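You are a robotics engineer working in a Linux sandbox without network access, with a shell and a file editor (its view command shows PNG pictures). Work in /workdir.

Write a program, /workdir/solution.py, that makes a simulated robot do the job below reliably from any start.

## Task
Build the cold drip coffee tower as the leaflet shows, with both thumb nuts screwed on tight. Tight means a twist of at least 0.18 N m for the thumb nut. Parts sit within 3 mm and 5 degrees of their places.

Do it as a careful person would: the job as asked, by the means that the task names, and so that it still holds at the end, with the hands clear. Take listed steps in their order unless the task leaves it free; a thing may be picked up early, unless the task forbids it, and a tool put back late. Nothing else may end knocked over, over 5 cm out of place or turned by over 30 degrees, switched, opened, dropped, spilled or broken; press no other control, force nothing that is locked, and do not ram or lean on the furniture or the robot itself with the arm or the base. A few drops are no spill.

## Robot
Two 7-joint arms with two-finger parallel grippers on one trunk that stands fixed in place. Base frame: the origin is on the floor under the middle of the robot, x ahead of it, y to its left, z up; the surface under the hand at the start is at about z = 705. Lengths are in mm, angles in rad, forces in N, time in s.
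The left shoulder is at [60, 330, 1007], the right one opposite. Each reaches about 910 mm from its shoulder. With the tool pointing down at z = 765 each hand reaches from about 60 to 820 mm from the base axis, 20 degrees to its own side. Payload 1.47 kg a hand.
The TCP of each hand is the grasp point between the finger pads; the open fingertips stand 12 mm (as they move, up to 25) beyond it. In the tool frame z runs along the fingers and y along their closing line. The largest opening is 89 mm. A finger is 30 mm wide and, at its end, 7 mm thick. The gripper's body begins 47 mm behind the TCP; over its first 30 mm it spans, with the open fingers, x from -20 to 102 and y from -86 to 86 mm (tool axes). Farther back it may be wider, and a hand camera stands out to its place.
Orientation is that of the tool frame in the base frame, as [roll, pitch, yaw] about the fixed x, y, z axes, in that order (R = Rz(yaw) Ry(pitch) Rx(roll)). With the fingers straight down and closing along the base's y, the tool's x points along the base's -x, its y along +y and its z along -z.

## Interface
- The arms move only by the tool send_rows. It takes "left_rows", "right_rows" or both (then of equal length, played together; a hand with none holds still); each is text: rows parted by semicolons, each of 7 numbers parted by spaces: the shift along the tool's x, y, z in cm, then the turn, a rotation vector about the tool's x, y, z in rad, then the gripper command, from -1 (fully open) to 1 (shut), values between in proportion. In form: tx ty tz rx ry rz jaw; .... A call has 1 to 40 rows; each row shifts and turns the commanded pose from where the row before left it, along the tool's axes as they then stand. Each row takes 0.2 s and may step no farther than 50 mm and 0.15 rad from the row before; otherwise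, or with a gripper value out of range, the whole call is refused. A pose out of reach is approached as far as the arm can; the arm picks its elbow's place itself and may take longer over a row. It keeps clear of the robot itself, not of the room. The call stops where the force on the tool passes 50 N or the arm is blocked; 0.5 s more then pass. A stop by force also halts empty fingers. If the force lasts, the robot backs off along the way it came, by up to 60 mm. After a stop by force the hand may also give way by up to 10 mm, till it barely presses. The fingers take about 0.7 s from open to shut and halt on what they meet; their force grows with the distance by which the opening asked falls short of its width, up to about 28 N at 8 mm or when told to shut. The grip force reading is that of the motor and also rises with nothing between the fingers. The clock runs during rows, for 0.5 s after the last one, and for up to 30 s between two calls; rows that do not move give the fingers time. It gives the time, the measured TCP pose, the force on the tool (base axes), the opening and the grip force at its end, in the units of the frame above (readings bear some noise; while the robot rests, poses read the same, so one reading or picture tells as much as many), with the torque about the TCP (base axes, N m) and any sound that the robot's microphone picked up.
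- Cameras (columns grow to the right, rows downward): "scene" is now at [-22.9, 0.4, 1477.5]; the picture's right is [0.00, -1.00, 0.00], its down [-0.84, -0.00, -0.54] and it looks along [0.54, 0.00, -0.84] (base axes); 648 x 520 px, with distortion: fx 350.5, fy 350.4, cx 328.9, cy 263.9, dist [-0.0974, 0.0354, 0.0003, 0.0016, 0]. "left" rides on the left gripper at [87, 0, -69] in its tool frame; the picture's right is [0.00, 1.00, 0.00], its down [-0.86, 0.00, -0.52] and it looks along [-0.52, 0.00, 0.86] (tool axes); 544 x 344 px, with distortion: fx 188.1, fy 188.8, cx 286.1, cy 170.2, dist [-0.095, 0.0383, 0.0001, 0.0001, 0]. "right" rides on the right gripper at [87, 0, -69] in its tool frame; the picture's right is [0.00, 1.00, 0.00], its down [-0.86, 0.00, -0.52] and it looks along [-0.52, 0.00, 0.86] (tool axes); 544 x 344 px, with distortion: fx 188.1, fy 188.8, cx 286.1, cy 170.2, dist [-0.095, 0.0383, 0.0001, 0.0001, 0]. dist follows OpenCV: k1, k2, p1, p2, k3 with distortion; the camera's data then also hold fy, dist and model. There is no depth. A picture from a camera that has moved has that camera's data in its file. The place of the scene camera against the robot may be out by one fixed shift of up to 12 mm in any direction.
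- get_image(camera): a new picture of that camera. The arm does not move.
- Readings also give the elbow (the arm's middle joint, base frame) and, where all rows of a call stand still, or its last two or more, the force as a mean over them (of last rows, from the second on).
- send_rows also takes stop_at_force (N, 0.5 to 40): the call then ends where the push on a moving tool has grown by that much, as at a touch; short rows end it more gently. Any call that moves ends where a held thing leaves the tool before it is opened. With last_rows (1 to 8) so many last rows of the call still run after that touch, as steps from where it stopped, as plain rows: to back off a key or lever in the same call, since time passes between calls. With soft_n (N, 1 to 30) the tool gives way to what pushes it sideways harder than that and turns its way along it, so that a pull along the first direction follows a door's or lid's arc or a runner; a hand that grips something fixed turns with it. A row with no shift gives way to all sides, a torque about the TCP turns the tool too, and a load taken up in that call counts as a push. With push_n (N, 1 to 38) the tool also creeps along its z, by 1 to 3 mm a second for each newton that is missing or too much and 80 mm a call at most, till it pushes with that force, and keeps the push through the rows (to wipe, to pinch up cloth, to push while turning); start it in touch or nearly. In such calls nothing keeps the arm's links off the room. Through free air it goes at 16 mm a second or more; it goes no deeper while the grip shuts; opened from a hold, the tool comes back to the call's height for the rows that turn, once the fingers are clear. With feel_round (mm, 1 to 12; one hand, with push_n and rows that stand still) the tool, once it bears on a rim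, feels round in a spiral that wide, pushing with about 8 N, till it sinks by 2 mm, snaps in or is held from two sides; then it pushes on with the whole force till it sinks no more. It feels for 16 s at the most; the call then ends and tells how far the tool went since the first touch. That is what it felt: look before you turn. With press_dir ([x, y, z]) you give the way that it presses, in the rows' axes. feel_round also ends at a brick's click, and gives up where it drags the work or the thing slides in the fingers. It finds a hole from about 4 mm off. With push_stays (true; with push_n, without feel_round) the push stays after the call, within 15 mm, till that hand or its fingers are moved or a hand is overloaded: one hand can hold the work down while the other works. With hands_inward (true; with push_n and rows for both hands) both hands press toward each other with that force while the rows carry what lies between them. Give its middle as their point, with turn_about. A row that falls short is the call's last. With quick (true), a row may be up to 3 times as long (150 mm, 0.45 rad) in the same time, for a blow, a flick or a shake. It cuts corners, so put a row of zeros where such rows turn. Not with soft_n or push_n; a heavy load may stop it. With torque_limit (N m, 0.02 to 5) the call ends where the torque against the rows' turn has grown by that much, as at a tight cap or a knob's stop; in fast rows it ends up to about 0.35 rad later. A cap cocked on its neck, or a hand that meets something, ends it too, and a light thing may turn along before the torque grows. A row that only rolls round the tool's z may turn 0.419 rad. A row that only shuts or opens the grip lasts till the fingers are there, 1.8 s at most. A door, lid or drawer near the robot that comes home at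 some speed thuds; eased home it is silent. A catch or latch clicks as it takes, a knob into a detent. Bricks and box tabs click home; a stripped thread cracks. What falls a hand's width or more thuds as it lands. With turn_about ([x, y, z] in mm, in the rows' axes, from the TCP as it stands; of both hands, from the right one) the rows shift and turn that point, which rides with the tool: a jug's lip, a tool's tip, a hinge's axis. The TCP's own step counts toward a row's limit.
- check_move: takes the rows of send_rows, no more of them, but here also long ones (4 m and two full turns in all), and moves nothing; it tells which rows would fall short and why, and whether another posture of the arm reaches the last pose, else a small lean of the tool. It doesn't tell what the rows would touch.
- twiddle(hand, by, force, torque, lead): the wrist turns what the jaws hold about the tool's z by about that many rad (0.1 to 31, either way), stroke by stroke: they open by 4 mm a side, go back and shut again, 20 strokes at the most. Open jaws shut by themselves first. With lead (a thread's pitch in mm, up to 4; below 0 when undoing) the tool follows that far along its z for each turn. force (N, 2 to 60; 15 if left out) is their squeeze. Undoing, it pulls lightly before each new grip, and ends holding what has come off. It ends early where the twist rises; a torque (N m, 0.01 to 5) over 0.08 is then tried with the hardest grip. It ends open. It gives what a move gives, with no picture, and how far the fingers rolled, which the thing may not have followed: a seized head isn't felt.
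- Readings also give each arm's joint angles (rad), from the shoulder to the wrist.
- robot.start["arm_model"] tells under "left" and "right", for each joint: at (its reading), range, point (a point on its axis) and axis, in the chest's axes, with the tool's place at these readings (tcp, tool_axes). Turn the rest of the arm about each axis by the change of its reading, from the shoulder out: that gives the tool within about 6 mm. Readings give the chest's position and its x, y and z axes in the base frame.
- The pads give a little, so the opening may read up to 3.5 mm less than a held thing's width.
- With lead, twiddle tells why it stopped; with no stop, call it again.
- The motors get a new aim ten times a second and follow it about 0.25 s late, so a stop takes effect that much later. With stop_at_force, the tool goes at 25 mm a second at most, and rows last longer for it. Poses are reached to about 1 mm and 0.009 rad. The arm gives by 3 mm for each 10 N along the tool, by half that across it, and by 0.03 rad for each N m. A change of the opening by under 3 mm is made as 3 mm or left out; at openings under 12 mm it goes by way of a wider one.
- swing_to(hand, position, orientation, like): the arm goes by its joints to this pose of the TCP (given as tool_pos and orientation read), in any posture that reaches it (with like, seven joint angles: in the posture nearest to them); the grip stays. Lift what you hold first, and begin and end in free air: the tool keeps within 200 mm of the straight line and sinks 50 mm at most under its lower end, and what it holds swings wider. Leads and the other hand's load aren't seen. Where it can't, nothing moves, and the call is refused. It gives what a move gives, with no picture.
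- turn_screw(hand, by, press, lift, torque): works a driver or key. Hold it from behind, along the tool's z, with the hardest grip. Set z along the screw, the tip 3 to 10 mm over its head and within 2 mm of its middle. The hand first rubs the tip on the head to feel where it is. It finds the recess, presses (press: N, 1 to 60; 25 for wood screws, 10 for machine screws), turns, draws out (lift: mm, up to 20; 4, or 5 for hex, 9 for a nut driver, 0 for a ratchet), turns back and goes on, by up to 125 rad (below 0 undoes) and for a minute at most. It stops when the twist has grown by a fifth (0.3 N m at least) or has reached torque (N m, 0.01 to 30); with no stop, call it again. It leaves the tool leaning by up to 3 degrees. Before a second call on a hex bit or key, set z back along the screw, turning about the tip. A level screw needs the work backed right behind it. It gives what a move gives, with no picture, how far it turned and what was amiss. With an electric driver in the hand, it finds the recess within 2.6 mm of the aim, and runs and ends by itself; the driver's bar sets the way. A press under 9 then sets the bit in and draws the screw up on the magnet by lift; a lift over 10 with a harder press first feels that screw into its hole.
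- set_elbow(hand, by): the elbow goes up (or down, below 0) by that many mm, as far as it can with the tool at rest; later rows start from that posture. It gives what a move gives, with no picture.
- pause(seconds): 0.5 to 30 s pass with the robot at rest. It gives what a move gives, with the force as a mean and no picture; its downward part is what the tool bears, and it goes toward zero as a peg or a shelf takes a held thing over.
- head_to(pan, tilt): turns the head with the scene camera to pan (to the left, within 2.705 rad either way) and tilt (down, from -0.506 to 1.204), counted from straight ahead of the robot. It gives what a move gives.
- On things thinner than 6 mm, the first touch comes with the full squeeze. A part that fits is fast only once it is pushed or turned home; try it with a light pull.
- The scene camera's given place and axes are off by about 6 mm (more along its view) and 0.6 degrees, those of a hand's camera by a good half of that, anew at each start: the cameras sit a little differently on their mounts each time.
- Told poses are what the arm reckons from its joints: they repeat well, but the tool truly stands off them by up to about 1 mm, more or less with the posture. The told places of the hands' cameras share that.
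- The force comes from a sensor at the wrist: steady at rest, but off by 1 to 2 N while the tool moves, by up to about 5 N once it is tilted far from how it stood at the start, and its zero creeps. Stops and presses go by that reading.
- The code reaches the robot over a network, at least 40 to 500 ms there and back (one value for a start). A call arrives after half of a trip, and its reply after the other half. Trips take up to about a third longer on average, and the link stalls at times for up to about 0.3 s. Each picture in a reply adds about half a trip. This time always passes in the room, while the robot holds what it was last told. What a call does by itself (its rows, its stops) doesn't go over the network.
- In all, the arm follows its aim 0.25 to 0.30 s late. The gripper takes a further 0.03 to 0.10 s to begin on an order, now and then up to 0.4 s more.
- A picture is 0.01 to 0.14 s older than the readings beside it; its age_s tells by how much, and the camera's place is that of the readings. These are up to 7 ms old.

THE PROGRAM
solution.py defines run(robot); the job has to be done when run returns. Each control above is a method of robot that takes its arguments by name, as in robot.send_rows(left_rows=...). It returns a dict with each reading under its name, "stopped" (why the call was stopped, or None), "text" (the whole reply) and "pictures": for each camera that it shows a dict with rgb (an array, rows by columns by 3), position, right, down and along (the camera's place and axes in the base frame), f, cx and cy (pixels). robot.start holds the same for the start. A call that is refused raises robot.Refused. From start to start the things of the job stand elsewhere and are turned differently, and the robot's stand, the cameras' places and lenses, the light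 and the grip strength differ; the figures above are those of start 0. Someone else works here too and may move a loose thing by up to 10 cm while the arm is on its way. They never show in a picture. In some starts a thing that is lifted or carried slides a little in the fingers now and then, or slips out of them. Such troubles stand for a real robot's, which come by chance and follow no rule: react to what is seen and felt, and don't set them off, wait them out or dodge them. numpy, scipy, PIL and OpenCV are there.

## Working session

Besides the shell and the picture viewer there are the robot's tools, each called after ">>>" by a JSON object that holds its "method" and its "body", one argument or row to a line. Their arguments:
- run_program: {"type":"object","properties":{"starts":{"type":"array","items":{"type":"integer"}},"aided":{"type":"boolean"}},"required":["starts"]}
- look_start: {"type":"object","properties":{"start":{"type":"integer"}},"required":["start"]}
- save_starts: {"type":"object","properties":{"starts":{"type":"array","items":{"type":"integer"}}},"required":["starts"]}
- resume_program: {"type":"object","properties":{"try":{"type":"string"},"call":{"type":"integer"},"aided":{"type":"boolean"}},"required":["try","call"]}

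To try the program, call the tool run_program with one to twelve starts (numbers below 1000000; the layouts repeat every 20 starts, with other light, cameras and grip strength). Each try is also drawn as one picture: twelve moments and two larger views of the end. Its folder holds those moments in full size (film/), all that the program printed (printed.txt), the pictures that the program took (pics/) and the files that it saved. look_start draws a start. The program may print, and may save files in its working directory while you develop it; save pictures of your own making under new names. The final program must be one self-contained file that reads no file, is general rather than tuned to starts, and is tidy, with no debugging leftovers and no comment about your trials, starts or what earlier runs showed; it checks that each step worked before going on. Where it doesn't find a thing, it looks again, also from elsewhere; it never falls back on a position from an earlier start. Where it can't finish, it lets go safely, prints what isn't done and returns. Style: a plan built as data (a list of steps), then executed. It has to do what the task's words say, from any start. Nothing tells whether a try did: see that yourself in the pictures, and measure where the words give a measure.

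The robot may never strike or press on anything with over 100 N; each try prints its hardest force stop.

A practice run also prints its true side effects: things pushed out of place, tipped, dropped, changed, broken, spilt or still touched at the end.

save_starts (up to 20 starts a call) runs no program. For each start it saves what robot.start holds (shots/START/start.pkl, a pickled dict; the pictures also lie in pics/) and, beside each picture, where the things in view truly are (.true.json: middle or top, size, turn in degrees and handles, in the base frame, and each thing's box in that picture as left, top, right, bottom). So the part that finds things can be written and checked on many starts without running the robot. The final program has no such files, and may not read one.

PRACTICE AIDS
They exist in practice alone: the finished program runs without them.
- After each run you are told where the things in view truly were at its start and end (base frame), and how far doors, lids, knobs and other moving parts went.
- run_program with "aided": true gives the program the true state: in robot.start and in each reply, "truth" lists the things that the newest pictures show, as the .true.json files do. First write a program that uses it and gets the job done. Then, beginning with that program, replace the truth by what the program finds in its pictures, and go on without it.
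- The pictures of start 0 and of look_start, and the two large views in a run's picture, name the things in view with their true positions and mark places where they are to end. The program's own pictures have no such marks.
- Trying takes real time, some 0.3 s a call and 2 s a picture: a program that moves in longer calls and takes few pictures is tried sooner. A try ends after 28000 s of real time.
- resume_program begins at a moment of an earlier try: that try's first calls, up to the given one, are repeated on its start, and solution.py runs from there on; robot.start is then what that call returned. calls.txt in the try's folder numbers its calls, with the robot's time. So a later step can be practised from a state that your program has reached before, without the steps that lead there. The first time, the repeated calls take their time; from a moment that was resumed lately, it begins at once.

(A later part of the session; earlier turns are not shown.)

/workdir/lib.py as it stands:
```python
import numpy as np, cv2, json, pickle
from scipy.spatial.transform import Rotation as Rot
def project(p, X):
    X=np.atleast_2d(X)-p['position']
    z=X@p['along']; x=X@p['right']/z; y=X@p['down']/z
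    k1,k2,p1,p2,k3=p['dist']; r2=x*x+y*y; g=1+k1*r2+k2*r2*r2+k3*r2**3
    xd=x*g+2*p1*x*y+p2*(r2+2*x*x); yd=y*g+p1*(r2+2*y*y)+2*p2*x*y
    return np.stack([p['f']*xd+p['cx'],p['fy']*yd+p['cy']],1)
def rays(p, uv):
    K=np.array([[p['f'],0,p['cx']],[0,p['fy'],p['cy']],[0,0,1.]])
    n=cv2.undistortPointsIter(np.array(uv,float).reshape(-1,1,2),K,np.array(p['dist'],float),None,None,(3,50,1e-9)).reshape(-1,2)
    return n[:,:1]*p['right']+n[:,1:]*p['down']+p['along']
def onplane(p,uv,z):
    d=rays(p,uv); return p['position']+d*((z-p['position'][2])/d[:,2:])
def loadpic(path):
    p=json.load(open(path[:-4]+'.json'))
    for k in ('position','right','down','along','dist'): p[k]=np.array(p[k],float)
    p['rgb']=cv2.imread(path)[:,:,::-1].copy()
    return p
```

>>> {"method": "run_program", "body": {
  "starts": [0],
  "aided": true
}}

```text
start 0: the program ran to its end; ended at 21 s after 19 calls; force stops 0; side effects: none; picture: runs/003_start0/film.png
truly, at the start (base frame, mm): tower base middle [462.0, -40.0, 717.0], turned -90.0 degrees; long post middle [575.0, -240.0, 792.0], turned -96.0 degrees; short post middle [560.0, -379.0, 762.0], turned -96.0 degrees; long post middle [568.0, -309.0, 792.0], turned -96.0 degrees; short post middle [552.0, -448.0, 762.0], turned -96.0 degrees; drip jug middle [513.0, 155.0, 749.0], turned -84.0 degrees; jug funnel middle [330.0, 142.0, 719.0], turned -84.0 degrees; cup shelf middle [364.0, -285.0, 723.0], turned 60.0 degrees; grounds cup middle [506.0, 257.0, 741.0], turned -84.0 degrees; sieve disc middle [404.0, 296.0, 734.0], turned -84.0 degrees; cup lid middle [320.0, 237.0, 719.0], turned -84.0 degrees; flask shelf middle [489.0, -295.0, 723.0], turned -96.0 degrees; water flask middle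 [491.0, 358.0, 761.0], turned -84.0 degrees; valve needle middle [417.0, 198.0, 775.0], turned -84.0 degrees; flask lid middle [310.0, 331.0, 719.0], turned -84.0 degrees; thumb nut middle [388.0, -425.0, 718.0], turned -96.0 degrees
truly, at the end (base frame, mm): tower base middle [462.0, -40.0, 717.0], turned -90.0 degrees; long post middle [575.0, -240.0, 792.0], turned -96.0 degrees; short post middle [560.0, -379.0, 762.0], turned -96.0 degrees; long post middle [568.0, -309.0, 792.0], turned -96.0 degrees; short post middle [552.0, -448.0, 762.0], turned -96.0 degrees; drip jug middle [513.0, 155.0, 749.0], turned -84.0 degrees; jug funnel middle [330.0, 142.0, 719.0], turned -84.0 degrees; cup shelf middle [364.0, -285.0, 723.0], turned 60.0 degrees; grounds cup middle [506.0, 257.0, 741.0], turned -84.0 degrees; sieve disc middle [404.0, 296.0, 734.0], turned -84.0 degrees; cup lid middle [320.0, 237.0, 719.0], turned -84.0 degrees; flask shelf middle [489.0, -295.0, 723.0], turned -96.0 degrees; water flask middle [491.0, 358.0, 761.0], turned -84.0 degrees; valve needle middle [417.0, 198.0, 775.0], turned -84.0 degrees; flask lid middle [310.0, 331.0, 719.0], turned -84.0 degrees; thumb nut middle [388.0, -425.0, 718.0], turned -96.0 degrees
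gles', 'left_elbow', 'right_tool_pos', 'right_orientation', 'right_wrist_force', 'right_ft_torque', 'right_finger_gap', 'right_grip_force', 'right_joint angles', 'right_elbow', "left joints allow a turn about the tool's z of", 'chest position', 'chest axes', 'head pan, tilt', 'truth', 'pictures'] []
clock: 18.3
left_tool_pos: [601.7, 389.2, 999.7]
left_orientation: [3.138, -0.005, 3.141]
left_wrist_force: [0.1, 0.0, 0.1]
left_ft_torque: [0.0, 0.02, 0.01]
left_finger_gap: 88.9
left_grip_force: 0.1
left_joint angles: [-0.845, 0.346, 0.876, 1.639, -0.278, 1.293, -3.063]
left_elbow: [177.2, 400.9, 1271.0]
right_tool_pos: [440.5, -140.4, 1033.4]
right_orientation: [3.142, -0.002, 3.141]
right_wrist_force: [0.1, -0.4, 0.1]
right_ft_torque: [0.04, 0.0, 0.0]
right_finger_gap: 88.9
right_grip_force: 0.1
right_joint angles: [1.454, -0.3, -0.876, 2.039, -0.236, 1.307, -2.478]
right_elbow: [94.1, -389.0, 1296.9]
left joints allow a turn about the tool's z of: [0.0, -6.283]
chest position: [0.1, -0.2, 1007.1]
chest axes: [[1.0, 0.0, 0.0], [0.0, 1.0, 0.0], [0.0, 0.0, 1.0]]
head pan, tilt: [0.005, 1.004]
GO left [400, 500, 1000] 2.7157328128814697 ['stopped', 'text', 'clock', 'left_tool_pos', 'left_orientation', 'left_wrist_force', 'left_ft_torque', 'left_finger_gap', 'left_grip_force', 'left_joint angles', 'left_elbow', 'right_tool_pos', 'right_orientation', 'right_wrist_force', 'right_ft_torque', 'right_finger_gap', 'right_grip_force', 'right_joint angles', 'right_elbow', "left joints allow a turn about the tool's z of", 'chest position', 'chest axes', 'head pan, tilt', 'truth', 'pictures'] []
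clock: 21.0
left_tool_pos: [399.4, 499.0, 1001.1]
left_orientation: [3.138, 0.005, -3.142]
left_wrist_force: [-0.1, 0.1, 0.2]
left_ft_torque: [-0.02, -0.01, 0.0]
left_finger_gap: 88.9
left_grip_force: 0.0
left_joint angles: [-2.168, 0.916, 2.101, 2.213, -0.759, 1.522, -2.932]
left_elbow: [-24.0, 533.9, 1207.0]
right_tool_pos: [440.5, -140.4, 1033.3]
right_orientation: [3.142, -0.002, 3.141]
right_wrist_force: [0.0, 0.0, 0.3]
right_ft_torque: [0.0, -0.01, 0.01]
right_finger_gap: 88.9
right_grip_force: 0.1
right_joint angles: [1.454, -0.3, -0.876, 2.039, -0.236, 1.307, -2.478]
right_elbow: [94.1, -389.0, 1296.9]
left joints allow a turn about the tool's z of: [0.524, -6.283]
chest position: [0.1, -0.2, 1007.1]
chest axes: [[1.0, 0.0, 0.0], [0.0, 1.0, 0.0], [0.0, 0.0, 1.0]]
head pan, tilt: [0.005, 1.004]
PIC 0.8716962337493896 ['stopped', 'text', 'taken', 'truth', 'pictures'] taken
```

```bash
cd /workdir; ls runs/003_start0 runs/003_start0/pics; head -c 3000 runs/003_start0/printed.txt; cat runs/003_start0/calls.txt | cut -c1-200; grep -E "left_tool_pos|left_orient|GO" runs/003_start0/printed.txt | cut -c1-60
```

```text
runs/003_start0:
calls.txt
film
film.png
pics
printed.txt
solution.py

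runs/003_start0/pics:
000_left.json
000_left.png
000_right.json
000_right.png
000_scene.json
000_scene.png
002_left.json
002_left.png
004_left.json
004_left.png
007_left.json
007_left.png
009_left.json
009_left.png
011_left.json
011_left.png
014_left.json
014_left.png
016_left.json
016_left.png
018_left.json
018_left.png
022_scene.json
022_scene.png
['Refused', 'start']
GO left [560, 250, 1000] 1.7834346294403076 ['stopped', 'text', 'clock', 'left_tool_pos', 'left_orientation', 'left_wrist_force', 'left_ft_torque', 'left_finger_gap', 'left_grip_force', 'left_joint angles', 'left_elbow', 'right_tool_pos', 'right_orientation', 'right_wrist_force', 'right_ft_torque', 'right_finger_gap', 'right_grip_force', 'right_joint angles', 'right_elbow', "left joints allow a turn about the tool's z of", 'chest position', 'chest axes', 'head pan, tilt', 'truth', 'pictures'] []
clock: 1.8
left_tool_pos: [560.0, 249.8, 1000.5]
left_orientation: [3.14, 0.346, -3.14]
left_wrist_force: [-0.3, 0.2, 0.0]
left_ft_torque: [-0.04, -0.06, -0.02]
left_finger_gap: 0.0
left_grip_force: 22.4
left_joint angles: [1.365, -0.297, -1.107, 2.178, -0.485, 0.808, -2.621]
left_elbow: [93.1, 402.0, 1294.1]
right_tool_pos: [440.4, -140.4, 1033.4]
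right_orientation: [3.142, -0.002, -3.14]
right_wrist_force: [0.0, -0.3, 0.1]
right_ft_torque: [0.04, 0.01, -0.01]
right_finger_gap: 88.9
right_grip_force: 0.0
right_joint angles: [1.456, -0.3, -0.876, 2.039, -0.237, 1.307, -2.478]
right_elbow: [94.1, -389.0, 1296.9]
left joints allow a turn about the tool's z of: [0.698, -5.934]
chest position: [0.1, -0.2, 1007.1]
chest axes: [[1.0, 0.0, 0.0], [0.0, 1.0, 0.0], [0.0, 0.0, 1.0]]
head pan, tilt: [0.005, 1.004]
PIC 0.76027512550354 ['stopped', 'text', 'taken', 'truth', 'pictures'] taken
GO left [640, 250, 960] 1.3417165279388428 ['stopped', 'text', 'clock', 'left_tool_pos', 'left_orientation', 'left_wrist_force', 'left_ft_torque', 'left_finger_gap', 'left_grip_force', 'left_joint angles', 'left_elbow', 'right_tool_pos', 'right_orientation', 'right_wrist_force', 'right_ft_torque', 'right_finger_gap', 'right_grip_force', 'right_joint angles', 'right_elbow', "left joints allow a turn about the tool's z of", 'chest position', 'chest axes', 'head pan, tilt', 'truth', 'pictures'] []
clock: 3.4
left_tool_pos: [640.7, 250.6, 960.0]
left_orientation: [-3.136, 0.609, -3.138]
left_wrist_force: [-0.4, 0.4, 0.5]
left_ft_torque: [-0.07, -0.03, -0.04]
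left_finger_gap: 88.9
left_grip_force: 0.0
left_joint angles: [1.134, 0.166, -0.99, 2.22, 0.133, 0.229, -3.067]
left_elbow: [132.0, 278.9, 1291.1]
right_tool_pos: [440.4, -140.6, 1033.5]
right_orientation: [3.14, 0.0, 3.141]
right_wrist_force: [0.0, -0.2, 0.3]
right_ft_torque: [0.02, 0.01, -0.01]
right_finger_gap: 88.9
right_grip_force: 0.0
right_joint angles: [1.454, -0.302, -0.876, 2.039, -0.237, 1.307, -2.478]
right_elbow: [94.1, -389.0, 1296.9]
left joints allow a turn about the tool's z of: [0.175, -6.283]
chest position: [0.1, -0.2, 1007.1]
chest axes: [[1.0, 0.0, 0.0], [0.0, 1.0, 0.0], [0.0, 0.0, 1.0]]
head pan, tilt: [0.005, 1.004]
PIC 0.6405041217803955 ['stopped', 'text', 'taken', 'truth', 'pictures'] taken
GO left [740, 390, 930] 2.322277545928955 ['stopped', 'text', 'clock', 'left_tool_pos', 'left_orientation', 'left_wrist_force', 'left_ft_torque', 'left_finger_gap', 'left_grip_force', 'left_joint a1 1.8 s send_rows
2 1.9 s get_image
3 3.4 s send_rows
4 3.5 s get_image
5 6.0 s send_rows
6 6.1 s get_image
7 7.5 s send_rows
8 7.6 s get_image
9 9.8 s send_rows
10 9.9 s get_image
11 11.8 s send_rows
12 11.9 s get_image
13 14.1 s send_rows
14 14.2 s get_image
15 15.7 s send_rows
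16 15.8 s get_image
17 18.3 s send_rows
18 21.0 s send_rows
19 21.1 s get_image
GO left [560, 250, 1000] 1.7834346294403076 ['stopped', 'tex
left_tool_pos: [560.0, 249.8, 1000.5]
left_orientation: [3.14, 0.346, -3.14]
GO left [640, 250, 960] 1.3417165279388428 ['stopped', 'text
left_tool_pos: [640.7, 250.6, 960.0]
left_orientation: [-3.136, 0.609, -3.138]
GO left [740, 390, 930] 2.322277545928955 ['stopped', 'text'
left_tool_pos: [740.2, 387.8, 930.0]
left_orientation: [3.138, 0.618, 3.14]
GO left [740, 260, 930] 1.1784672737121582 ['stopped', 'text
left_tool_pos: [739.8, 263.0, 930.2]
left_orientation: [3.138, 0.609, 3.141]
GO left [740, 130, 930] 2.0341289043426514 ['stopped', 'text
left_tool_pos: [739.6, 129.7, 931.8]
left_orientation: [-3.141, 0.609, 3.138]
GO left [690, 130, 860] 1.8952105045318604 ['stopped', 'text
left_tool_pos: [689.7, 129.1, 859.0]
left_orientation: [-3.14, 0.613, 3.142]
GO left [690, 260, 860] 1.7349824905395508 ['stopped', 'text
left_tool_pos: [689.6, 259.0, 860.4]
left_orientation: [-3.14, 0.613, 3.142]
GO left [690, 390, 860] 1.4073777198791504 ['stopped', 'text
left_tool_pos: [689.6, 391.3, 859.5]
left_orientation: [-3.14, 0.613, 3.142]
GO left [600, 390, 1000] 2.2700040340423584 ['stopped', 'tex
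left_tool_pos: [601.7, 389.2, 999.7]
left_orientation: [3.138, -0.005, 3.141]
GO left [400, 500, 1000] 2.7157328128814697 ['stopped', 'tex
left_tool_pos: [399.4, 499.0, 1001.1]
left_orientation: [3.138, 0.005, -3.142]
```

View /workdir/runs/003_start0/film.png

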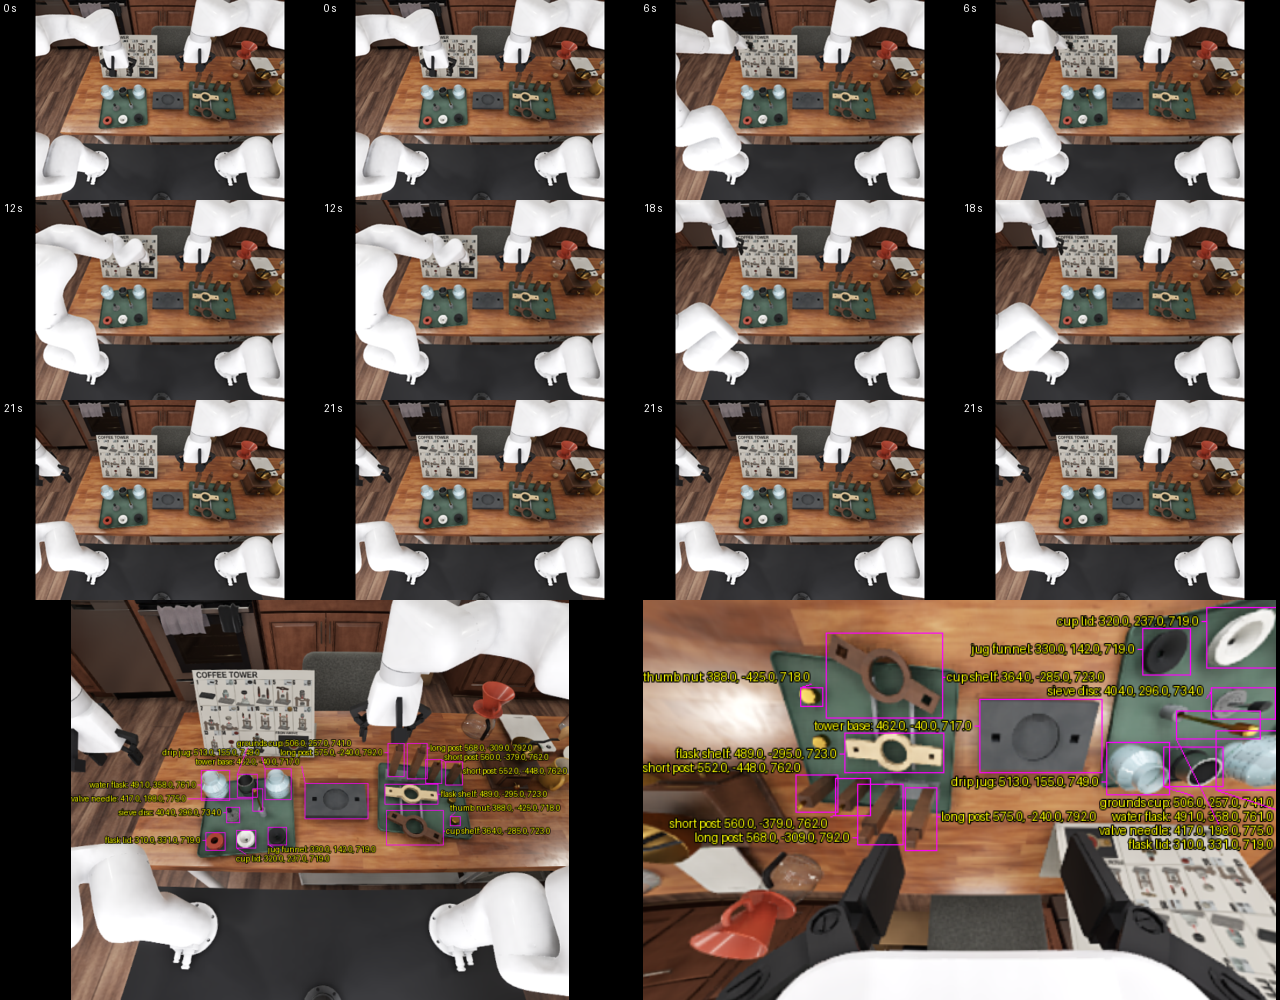

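```bash
cd /workdir; python3 -c "
import cv2,numpy as np
ims=[cv2.imread(f'runs/003_start0/pics/{i:03d}_left.png')[::-1,::-1] for i in (2,4,7,9,11,14,16,18)]
cv2.imwrite('tmp/a.png',np.vstack([np.hstack(ims[j*2:j*2+2]) for j in range(4)]))
"
```

```text
(no output)
```

View /workdir/tmp/a.png

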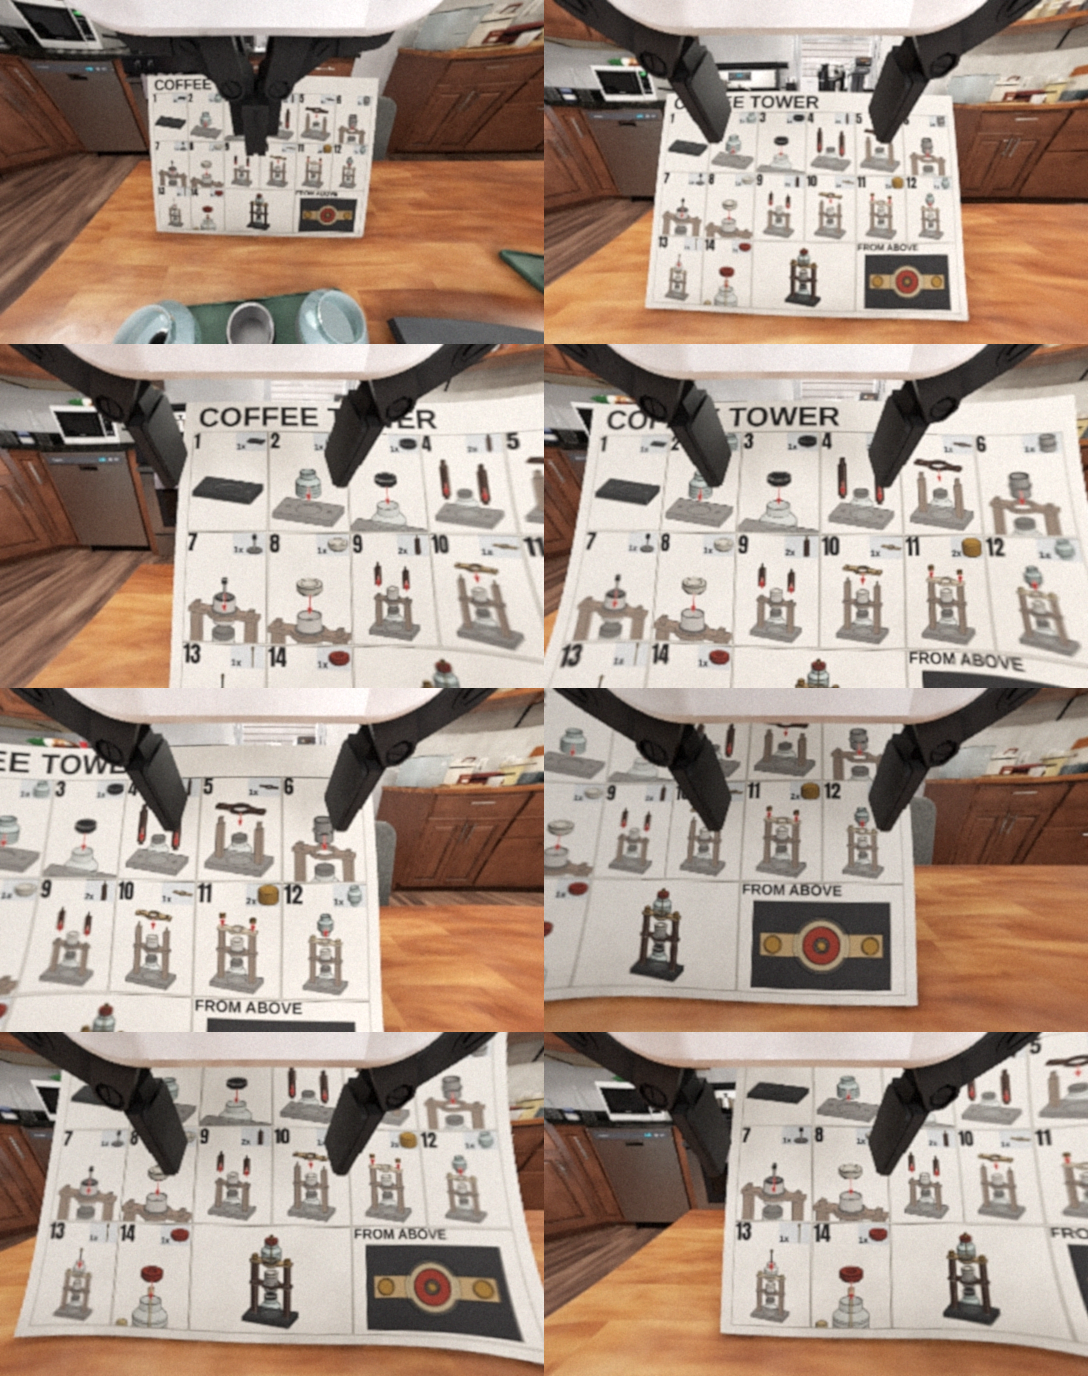

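```bash
cd /workdir; cat >> lib.py <<'E'
def tri(obs):
    A=np.zeros((3,3));b=np.zeros(3)
    for p,uv in obs:
        d=rays(p,[uv])[0]; d/=np.linalg.norm(d); M=np.eye(3)-np.outer(d,d); A+=M; b+=M@p['position']
    return np.linalg.solve(A,b)
E
python3 - <<'E'
from lib import *
a=loadpic('runs/003_start0/pics/004_left.png');b=loadpic('runs/003_start0/pics/016_left.png');c=loadpic('runs/003_start0/pics/009_left.png')
f=lambda u,v:(543-u,343-v)
print(tri([(a,f(906-544,283)),(b,f(433,1293-1032))]))
print(tri([(a,f(782-544,141)),(c,f(779-544,479-344))]))
print(tri([(a,f(727-544,271)),(b,f(152,1273-1032))]))
E
```

```text
[683.35531748 114.064422   741.88049663]
[750.26297142 273.34475558 909.92160543]
[694.02287488 346.81522259 753.58908368]
```

```bash
cd /workdir; python3 -c "
import cv2,numpy as np
a=cv2.imread('runs/003_start0/pics/009_left.png')[::-1,::-1][80:310,30:530]
b=cv2.imread('runs/003_start0/pics/016_left.png')[::-1,::-1][90:320,20:520]
cv2.imwrite('tmp/a.png',cv2.resize(np.vstack([a,b]),None,fx=3,fy=3,interpolation=cv2.INTER_CUBIC))
"
cat > solution.py <<'E'
import numpy as np, pickle, time
from scipy.spatial.transform import Rotation as Rot
DOWN=np.diag([-1.,1,-1])
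def pose(r,h): return np.array(r[h+'_tool_pos'],float), Rot.from_euler('xyz',r[h+'_orientation']).as_matrix()
def rows(p0,R0,p1,R1,jaw,step=45):
    rv=Rot.from_matrix(R0.T@R1).as_rotvec()
    n=int(max(1,np.ceil(np.linalg.norm(p1-p0)/step),np.ceil(np.linalg.norm(rv)/0.14)))
    out=[];R=R0
    for i in range(n):
        d=R.T@(p1-p0)/n/10
        out.append(' '.join(f'{v:.5f}' for v in [*d,*(rv/n),jaw])); R=R@Rot.from_rotvec(rv/n).as_matrix()
    out+=[f'0 0 0 0 0 0 {jaw}']*2
    return ';'.join(out)
def run(robot):
    last=[robot.start]
    print(robot.start['truth'])
    log=[]
    def go(h,p,R,jaw=-1):
        p0,R0=pose(last[0],h)
        r=robot.send_rows(**{h+'_rows':rows(p0,R0,np.array(p,float),R,jaw)}); last[0]=r
        print('GO',h,p,r[h+'_tool_pos'],r[h+'_orientation'],r[h+'_joint angles'],r['stopped'],r['clock'])
        return r
    def pic(c):
        r=robot.get_image(camera=c); log.append((c,last[0],r))
    Rz=lambda a:Rot.from_euler('z',a,degrees=True).as_matrix()
    Ry=lambda a:Rot.from_euler('y',a,degrees=True).as_matrix()
    def cam(h,c,yaw=0,pitch=0):
        R=Rz(yaw)@Ry(pitch)@DOWN
        go(h,np.array(c,float)-R@[87,0,-69],R); pic(h)
    # camera straight down: pitch +31
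    cam('left',[330,240,1000],0,31)
    for c in ([330,142,860],[320,237,860],[310,331,860]):
        cam('left',c,0,0)
    cam('left',[310,331,1000],0,0)
    for c in ([404,296,960],[417,198,960],[440,155,950],[450,257,950],[440,358,950]):
        cam('left',c,0,15)
    cam('left',[330,240,1000],0,0)
    cam('left',[200,240,900],0,-20)
    cam('left',[200,240,790],0,-35)
    cam('left',[200,140,790],0,-35)
    cam('left',[200,340,790],0,-35)
    cam('left',[200,340,950],0,0)
    cam('left',[300,400,1100],0,0)
    cam('right',[420,-40,950],0,20)
    cam('right',[400,-40,860],0,10)
    cam('right',[400,-110,840],0,10)
    cam('right',[400,20,860],0,10)
    cam('right',[340,-40,830],0,0)
    cam('right',[340,-40,950],0,0)
    cam('right',[320,-290,900],0,10)
    cam('right',[320,-290,850],0,10)
    cam('right',[340,-425,830],0,10)
    cam('right',[340,-425,900],0,10)
    cam('right',[420,-295,900],0,20)
    cam('right',[420,-295,1000],0,20)
    cam('right',[520,-270,1000],0,20)
    cam('right',[520,-410,1000],0,20)
    cam('right',[380,-340,1000],0,0)
    cam('right',[380,-340,880],0,-25)
    cam('right',[380,-410,800],0,-45)
    cam('right',[380,-270,830],0,-45)
    cam('right',[300,-340,1000],0,0)
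    pickle.dump(log,open('log.pkl','wb'))
E
```

```text
(no output)
```

View /workdir/tmp/a.png

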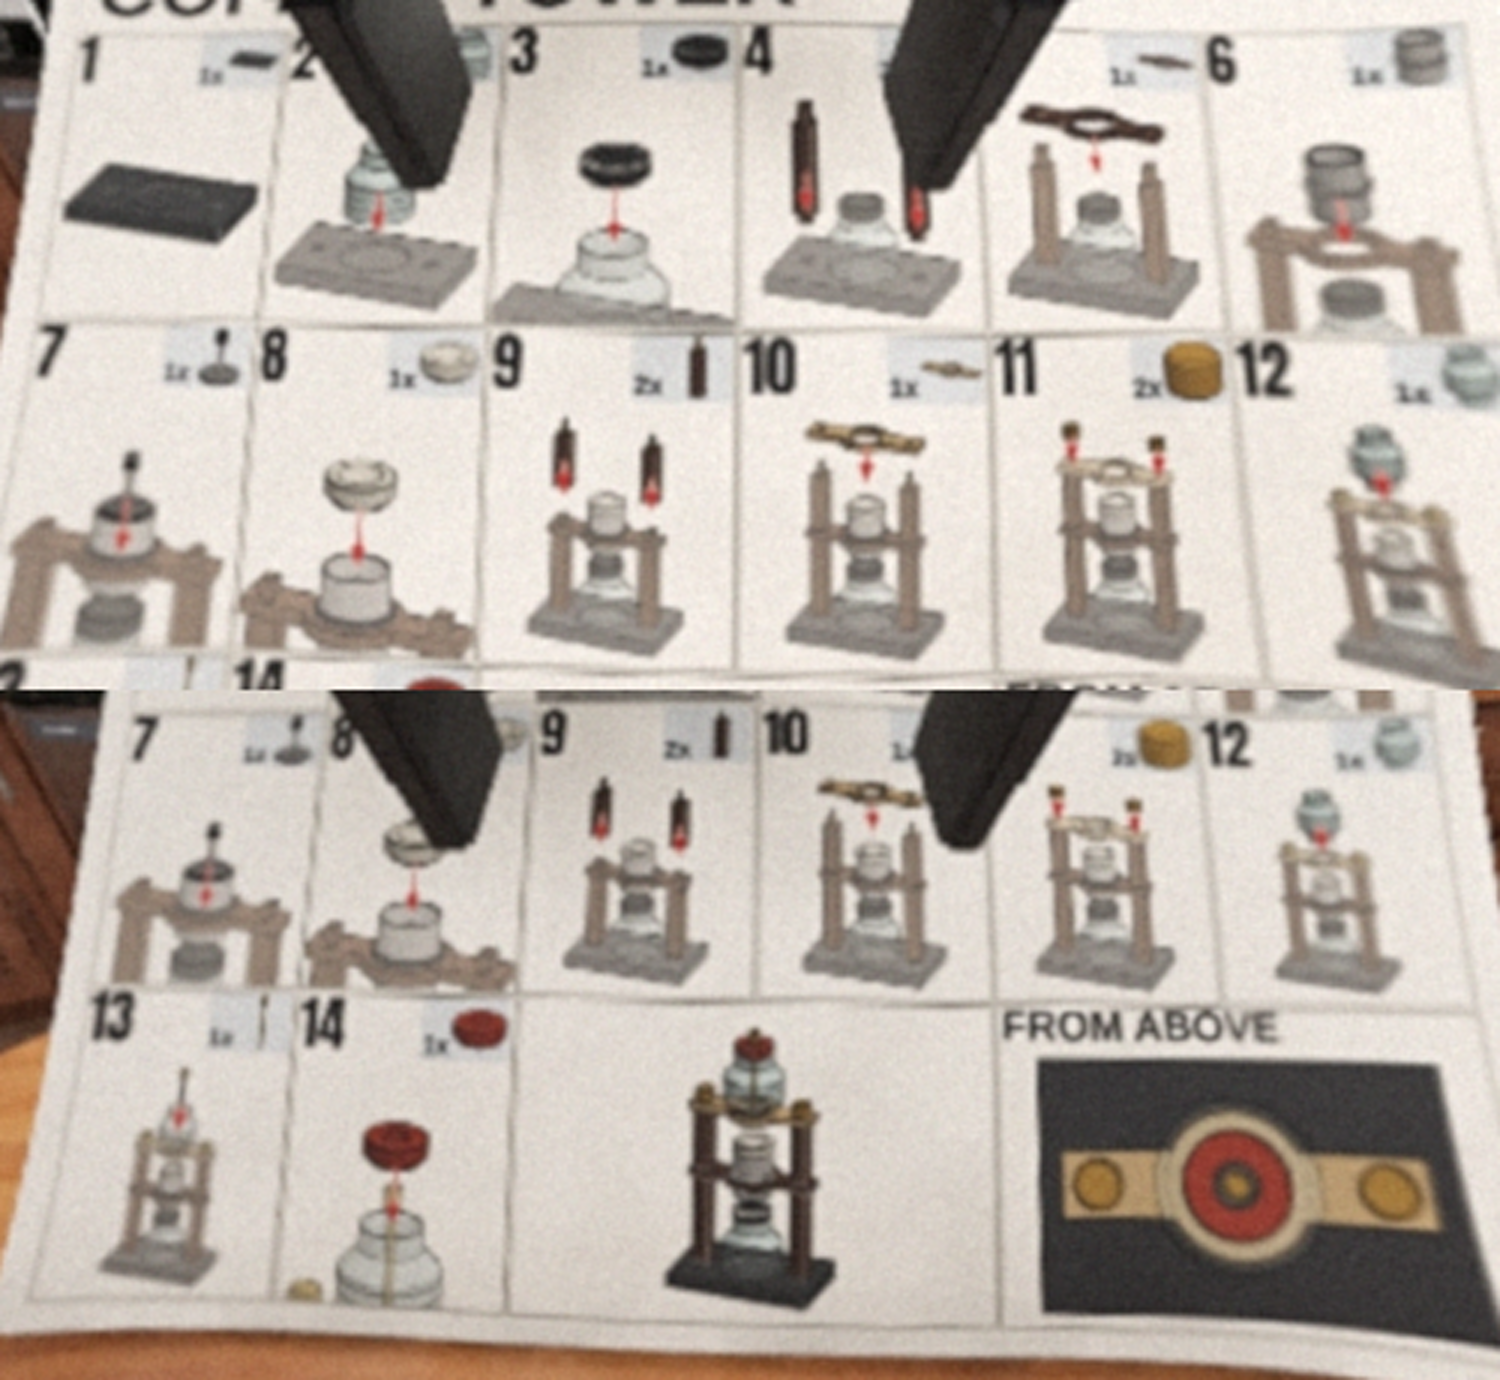

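>>> {"method": "run_program", "body": {
  "starts": [0],
  "aided": true
}}

```text
start 0: the program ran to its end; ended at 73 s after 72 calls; force stops 1, the hardest at 50 N; side effects: none; picture: runs/004_start0/film.png
truly, at the start (base frame, mm): tower base middle [462.0, -40.0, 717.0], turned -90.0 degrees; long post middle [575.0, -240.0, 792.0], turned -96.0 degrees; short post middle [560.0, -379.0, 762.0], turned -96.0 degrees; long post middle [568.0, -309.0, 792.0], turned -96.0 degrees; short post middle [552.0, -448.0, 762.0], turned -96.0 degrees; drip jug middle [513.0, 155.0, 749.0], turned -84.0 degrees; jug funnel middle [330.0, 142.0, 719.0], turned -84.0 degrees; cup shelf middle [364.0, -285.0, 723.0], turned 60.0 degrees; grounds cup middle [506.0, 257.0, 741.0], turned -84.0 degrees; sieve disc middle [404.0, 296.0, 734.0], turned -84.0 degrees; cup lid middle [320.0, 237.0, 719.0], turned -84.0 degrees; flask shelf middle [489.0, -295.0, 723.0], turned -96.0 degrees; water flask middle [491.0, 358.0, 761.0], turned -84.0 degrees; valve needle middle [417.0, 198.0, 775.0], turned -84.0 degrees; flask lid middle [310.0, 331.0, 719.0], turned -84.0 degrees; thumb nut middle [388.0, -425.0, 718.0], turned -96.0 degrees
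truly, at the end (base frame, mm): tower base middle [462.0, -40.0, 717.0], turned -90.0 degrees; long post middle [575.0, -240.0, 792.0], turned -96.0 degrees; short post middle [560.0, -379.0, 762.0], turned -96.0 degrees; long post middle [567.0, -309.0, 792.0], turned -96.0 degrees; short post middle [552.0, -448.0, 762.0], turned -96.0 degrees; drip jug middle [501.0, 241.0, 749.0], turned -85.0 degrees; jug funnel middle [319.0, 232.0, 719.0], turned -85.0 degrees; cup shelf middle [364.0, -285.0, 723.0], turned 60.0 degrees; grounds cup middle [496.0, 344.0, 741.0], turned -85.0 degrees; sieve disc middle [396.0, 385.0, 734.0], turned -85.0 degrees; cup lid middle [310.0, 327.0, 719.0], turned -85.0 degrees; flask shelf middle [489.0, -295.0, 723.0], turned -96.0 degrees; water flask middle [484.0, 446.0, 761.0], turned -85.0 degrees; valve needle middle [404.0, 292.0, 775.0], turned -76.0 degrees; flask lid middle [302.0, 423.0, 719.0], turned -85.0 degrees; thumb nut middle [388.0, -425.0, 718.0], turned -96.0 degrees
3, 0.848, -3.046] None 39.7
GO right [473.69655025  20.         776.94087359] [473.9, 20.3, 777.8] [3.138, -0.171, -3.142] [1.086, 0.648, -0.492, 1.768, 0.483, 0.984, -2.791] None 41.6
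GO right [427. -40. 761.] [426.7, -40.4, 760.6] [3.14, -0.007, -3.14] [1.23, 0.421, -0.55, 2.238, 0.41, 0.581, -2.772] None 43.4
GO right [427. -40. 881.] [427.5, -40.3, 881.1] [-3.141, 0.0, -3.14] [1.363, 0.133, -0.71, 2.18, 0.115, 0.862, -2.56] None 45.3
GO right [ 393.69655025 -290.          816.94087359] [392.4, -289.8, 817.3] [-3.141, -0.173, 3.139] [1.119, -0.105, -1.016, 2.559, -0.096, 0.813, -2.955] None 47.8
GO right [ 393.69655025 -290.          766.94087359] [394.1, -290.0, 766.4] [-3.14, -0.173, 3.139] [0.148, 0.096, -0.037, 2.578, 0.037, 0.639, -3.06] None 50.2
GO right [ 413.69655025 -425.          746.94087359] [414.4, -425.3, 747.0] [3.14, -0.173, -3.14] [-1.025, 0.321, 0.742, 2.457, -0.438, 0.661, -3.058] None 52.3
GO right [ 413.69655025 -425.          816.94087359] [413.2, -423.9, 816.8] [-3.14, -0.178, -3.14] [-1.663, 0.286, 1.426, 2.435, -0.421, 0.892, -3.058] None 53.9
GO right [ 478.15386812 -295.          805.4054567 ] [477.9, -295.1, 805.7] [3.138, -0.347, 3.14] [-0.906, 0.632, 1.073, 2.051, -0.522, 1.199, -2.665] None 56.0
GO right [ 478.15386812 -295.          905.4054567 ] [478.3, -295.3, 905.4] [3.14, -0.351, -3.141] [-1.033, 0.463, 1.246, 1.957, -0.351, 1.405, -2.761] None 57.9
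GO right [ 578.15386812 -270.          905.4054567 ] [579.1, -269.9, 905.4] [3.14, -0.351, -3.14] [-0.595, 0.766, 1.007, 1.452, -0.499, 1.597, -2.691] None 59.8
GO right [ 578.15386812 -410.          905.4054567 ] [578.2, -410.1, 905.6] [-3.134, -0.351, -3.14] [-0.803, 0.757, 0.981, 1.438, -0.565, 1.628, -2.922] None 61.8
GO right [ 467. -340.  931.] [466.8, -339.5, 930.9] [3.136, 0.003, -3.141] [-1.888, 0.475, 1.969, 2.309, -0.492, 1.079, -2.773] None 63.7
GO right [ 488.00943753 -340.          854.23255147] [487.7, -340.5, 854.0] [-3.135, 0.441, 3.142] [-2.065, 0.264, 1.887, 2.667, -0.953, 0.199, -2.456] None 65.8
GO right [ 490.30865787 -410.          812.72792206] [490.2, -409.2, 813.2] [3.136, 0.782, 3.138] [-2.482, -0.651, 2.012, 2.745, -0.778, -1.044, -2.466] None 67.8
GO right [ 490.30865787 -270.          842.72792206] [490.3, -270.2, 842.4] [3.138, 0.782, 3.138] [-1.634, -0.459, 1.721, 2.875, -0.415, -0.658, -2.407] None 69.8
GO right [ 387. -340.  931.] [386.9, -339.8, 931.0] [-3.135, 0.003, 3.14] [-1.908, -0.698, 1.41, 2.145, -2.407, -1.229, -0.834] None 73.0
```

```bash
cd /workdir; cut -c1-260 runs/004_start0/printed.txt | head -24; ls runs/004_start0 runs/004_start0/pics | grep -v json | tr '\n' ' '
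```

```text
[{'name': 'tower base', 'centre': [462.0, -40.0, 717.0], 'size': [200.0, 124.0, 24.0], 'yaw': -90.0, 'tilt': 0, 'foot_top_z': [705.0, 729.0]}, {'name': 'long post', 'centre': [575.0, -240.0, 792.0], 'size': [24.0, 24.0, 165.0], 'yaw': -96.0, 'tilt': 0, 'foot_t
GO left [369.03592799 240.         896.04714373] [369.1, 239.6, 895.8] [-3.141, -0.539, 3.138] [1.353, 0.091, -1.164, 2.203, 0.169, 1.443, -3.046] None 1.9
GO left [417. 142. 791.] [416.8, 149.4, 797.0] [3.135, -0.037, -3.135] [1.477, 0.199, -0.995, 2.457, 0.304, 0.634, -2.897] stopped in row 6 (left hand): the force on the tool passed its limit at 50 N (the readings are from after the stop); the commanded pose i
GO left [407. 237. 791.] [408.5, 234.2, 794.1] [-3.14, 0.001, 3.135] [1.417, -0.031, -1.157, 2.639, -0.056, 0.513, -2.838] None 5.6
GO left [397. 331. 791.] [398.5, 328.6, 794.0] [-3.136, 0.011, 3.138] [1.171, -0.216, -1.237, 2.71, -0.401, 0.529, -2.854] None 7.5
GO left [397. 331. 931.] [394.5, 335.5, 925.7] [3.138, -0.018, -3.133] [0.902, -0.607, -0.836, 2.529, -0.49, 1.119, -2.73] None 9.5
GO left [470.17703278 296.         870.83386106] [470.6, 296.4, 870.7] [3.138, -0.26, -3.14] [1.913, -0.798, -1.623, 2.091, -0.717, 1.386, -2.489] None 11.9
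GO left [483.17703278 198.         870.83386106] [483.2, 197.7, 871.2] [-3.14, -0.262, -3.14] [2.222, -0.815, -1.709, 1.979, -0.681, 1.37, -2.328] None 13.8
GO left [506.17703278 155.         860.83386106] [506.4, 154.8, 859.7] [-3.14, -0.262, -3.14] [2.426, -0.873, -1.81, 1.843, -0.703, 1.379, -2.279] None 15.5
GO left [516.17703278 257.         860.83386106] [515.9, 257.4, 861.8] [3.136, -0.26, 3.14] [2.185, -0.843, -1.777, 1.901, -0.728, 1.403, -2.456] None 17.4
GO left [506.17703278 358.         860.83386106] [506.1, 358.2, 860.6] [-3.138, -0.267, 3.14] [1.937, -0.845, -1.738, 1.948, -0.768, 1.431, -2.625] None 19.2
GO left [417. 240. 931.] [416.9, 239.7, 930.8] [-3.14, 0.005, -3.14] [1.524, -0.763, -1.107, 2.41, -0.717, 1.23, -2.3] None 21.3
GO left [305.3526479  240.         864.91696164] [306.2, 240.0, 864.7] [3.141, 0.351, 3.138] [1.052, -1.157, -0.787, 3.084, -1.115, 1.03, -1.983] None 23.2
GO left [310.84300196 240.         783.37965891] [306.9, 240.5, 842.0] [3.141, 0.421, -3.136] [0.988, -1.089, -0.845, 3.154, -1.304, 0.899, -1.885] None 24.2
GO left [310.84300196 140.         783.37965891] [310.1, 139.4, 782.9] [3.14, 0.609, 3.136] [1.62, -0.255, -0.897, 2.918, -1.791, 0.585, -0.782] None 26.1
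GO left [310.84300196 340.         783.37965891] [310.7, 320.9, 783.2] [-3.14, 0.609, 3.136] [0.024, -0.351, 0.003, 3.026, -3.077, 0.143, -0.047] None 29.4
GO left [287. 340. 881.] [286.8, 340.4, 881.3] [-3.14, 0.002, -3.131] [-0.447, -0.194, 0.349, 2.501, -3.049, -0.824, -0.157] None 31.7
GO left [ 387.  400. 1031.] [387.9, 398.7, 1031.5] [-3.14, 0.005, -3.141] [-2.0, -0.14, 1.669, 1.831, -2.995, -1.295, -0.372] None 34.1
GO right [478.15386812 -40.         855.4054567 ] [477.7, -39.8, 855.0] [-3.142, -0.347, 3.14] [1.171, 0.637, -0.806, 1.67, 0.585, 1.401, -2.962] None 36.4
GO right [473.69655025 -40.         776.94087359] [473.9, -40.4, 777.5] [-3.141, -0.18, -3.14] [1.257, 0.653, -0.768, 1.904, 0.641, 1.011, -3.0] None 38.1
GO right [ 473.69655025 -110.          756.94087359] [473.8, -109.5, 756.7] [-3.138, -0.169, -3.14] [1.054, 0.538, -0.616, 2.072, 0.513, 0.848, -3.046] None 39.7
GO right [473.69655025  20.         776.94087359] [473.9, 20.3, 777.8] [3.138, -0.171, -3.142] [1.086, 0.648, -0.492, 1.768, 0.483, 0.984, -2.791] None 41.6
GO right [427. -40. 761.] [426.7, -40.4, 760.6] [3.14, -0.007, -3.14] [1.23, 0.421, -0.55, 2.238, 0.41, 0.581, -2.772] None 43.4
GO right [427. -40. 881.] [427.5, -40.3, 881.1] [-3.141, 0.0, -3.14] [1.363, 0.133, -0.71, 2.18, 0.115, 0.862, -2.56] None 45.3
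runs/004_start0: calls.txt film film.png log.pkl pics printed.txt solution.py  runs/004_start0/pics: 000_left.png 000_right.png 000_scene.png 002_left.png 004_left.png 007_left.png 009_left.png 011_left.png 014_left.png 016_left.png 018_left.png 021_left.png 023_left.png 025_left.png 028_left.png 030_left.png 032_left.png 035_left.png 037_left.png 039_left.png 042_right.png 044_right.png 046_right.png 049_right.png 051_right.png 053_right.png 056_right.png 058_right.png 060_right.png 063_right.png 065_right.png 067_right.png 070_right.png 072_right.png 074_right.png 077_right.png 079_right.png 081_right.png 084_right.png 
```

View /workdir/runs/004_start0/film.png

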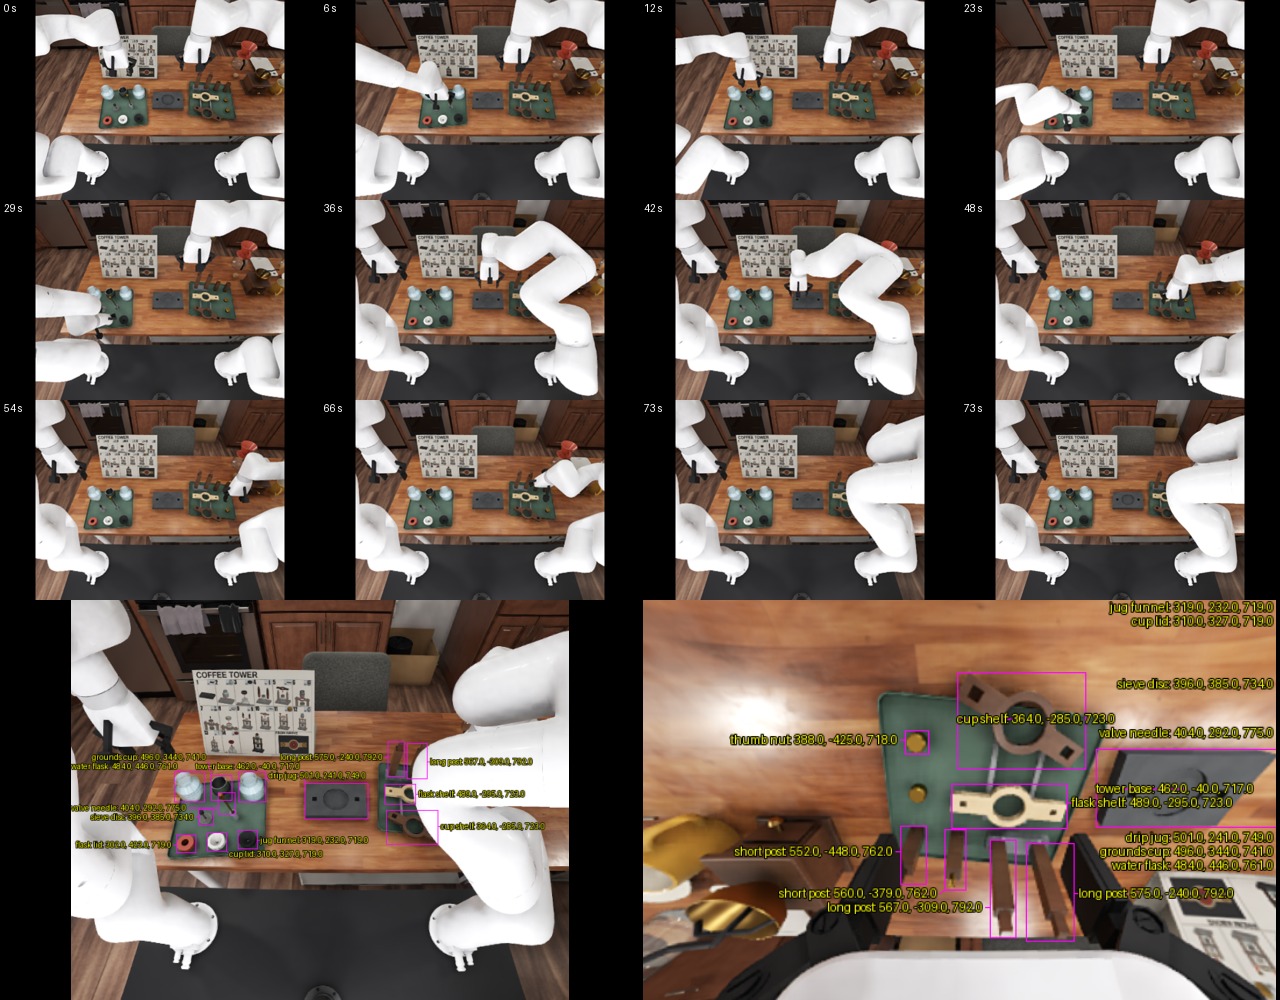

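```bash
cd /workdir; cat > mont.py <<'E'
import sys,cv2,numpy as np,glob
# mont.py run cols scale idx...
run=glob.glob(f'runs/{sys.argv[1]}_*')[0]; cols=int(sys.argv[2]); sc=float(sys.argv[3])
ims=[]
for i in sys.argv[4:]:
    f=glob.glob(f'{run}/pics/{int(i):03d}_*.png')[0]; im=cv2.imread(f)
    if 'scene' not in f: im=im[::-1,::-1].copy()
    else: im=cv2.resize(im[:410],(544,344))
    im=cv2.resize(im,None,fx=sc,fy=sc,interpolation=cv2.INTER_CUBIC)
    cv2.putText(im,i,(5,20),0,0.7,(0,255,255),2); ims.append(im)
while len(ims)%cols: ims.append(np.zeros_like(ims[0]))
cv2.imwrite('tmp/a.png',np.vstack([np.hstack(ims[j:j+cols]) for j in range(0,len(ims),cols)]))
E
python3 mont.py 004 3 1 2 4 7 9 11 14 16 18 21 23 25 28 30 32 35; cp tmp/a.png tmp/b.png;  python3 mont.py 004 3 1 42 44 46 49 51 56 58 60 63 65 67 70 72 74 77 79 81 84
```

```text
(no output)
```

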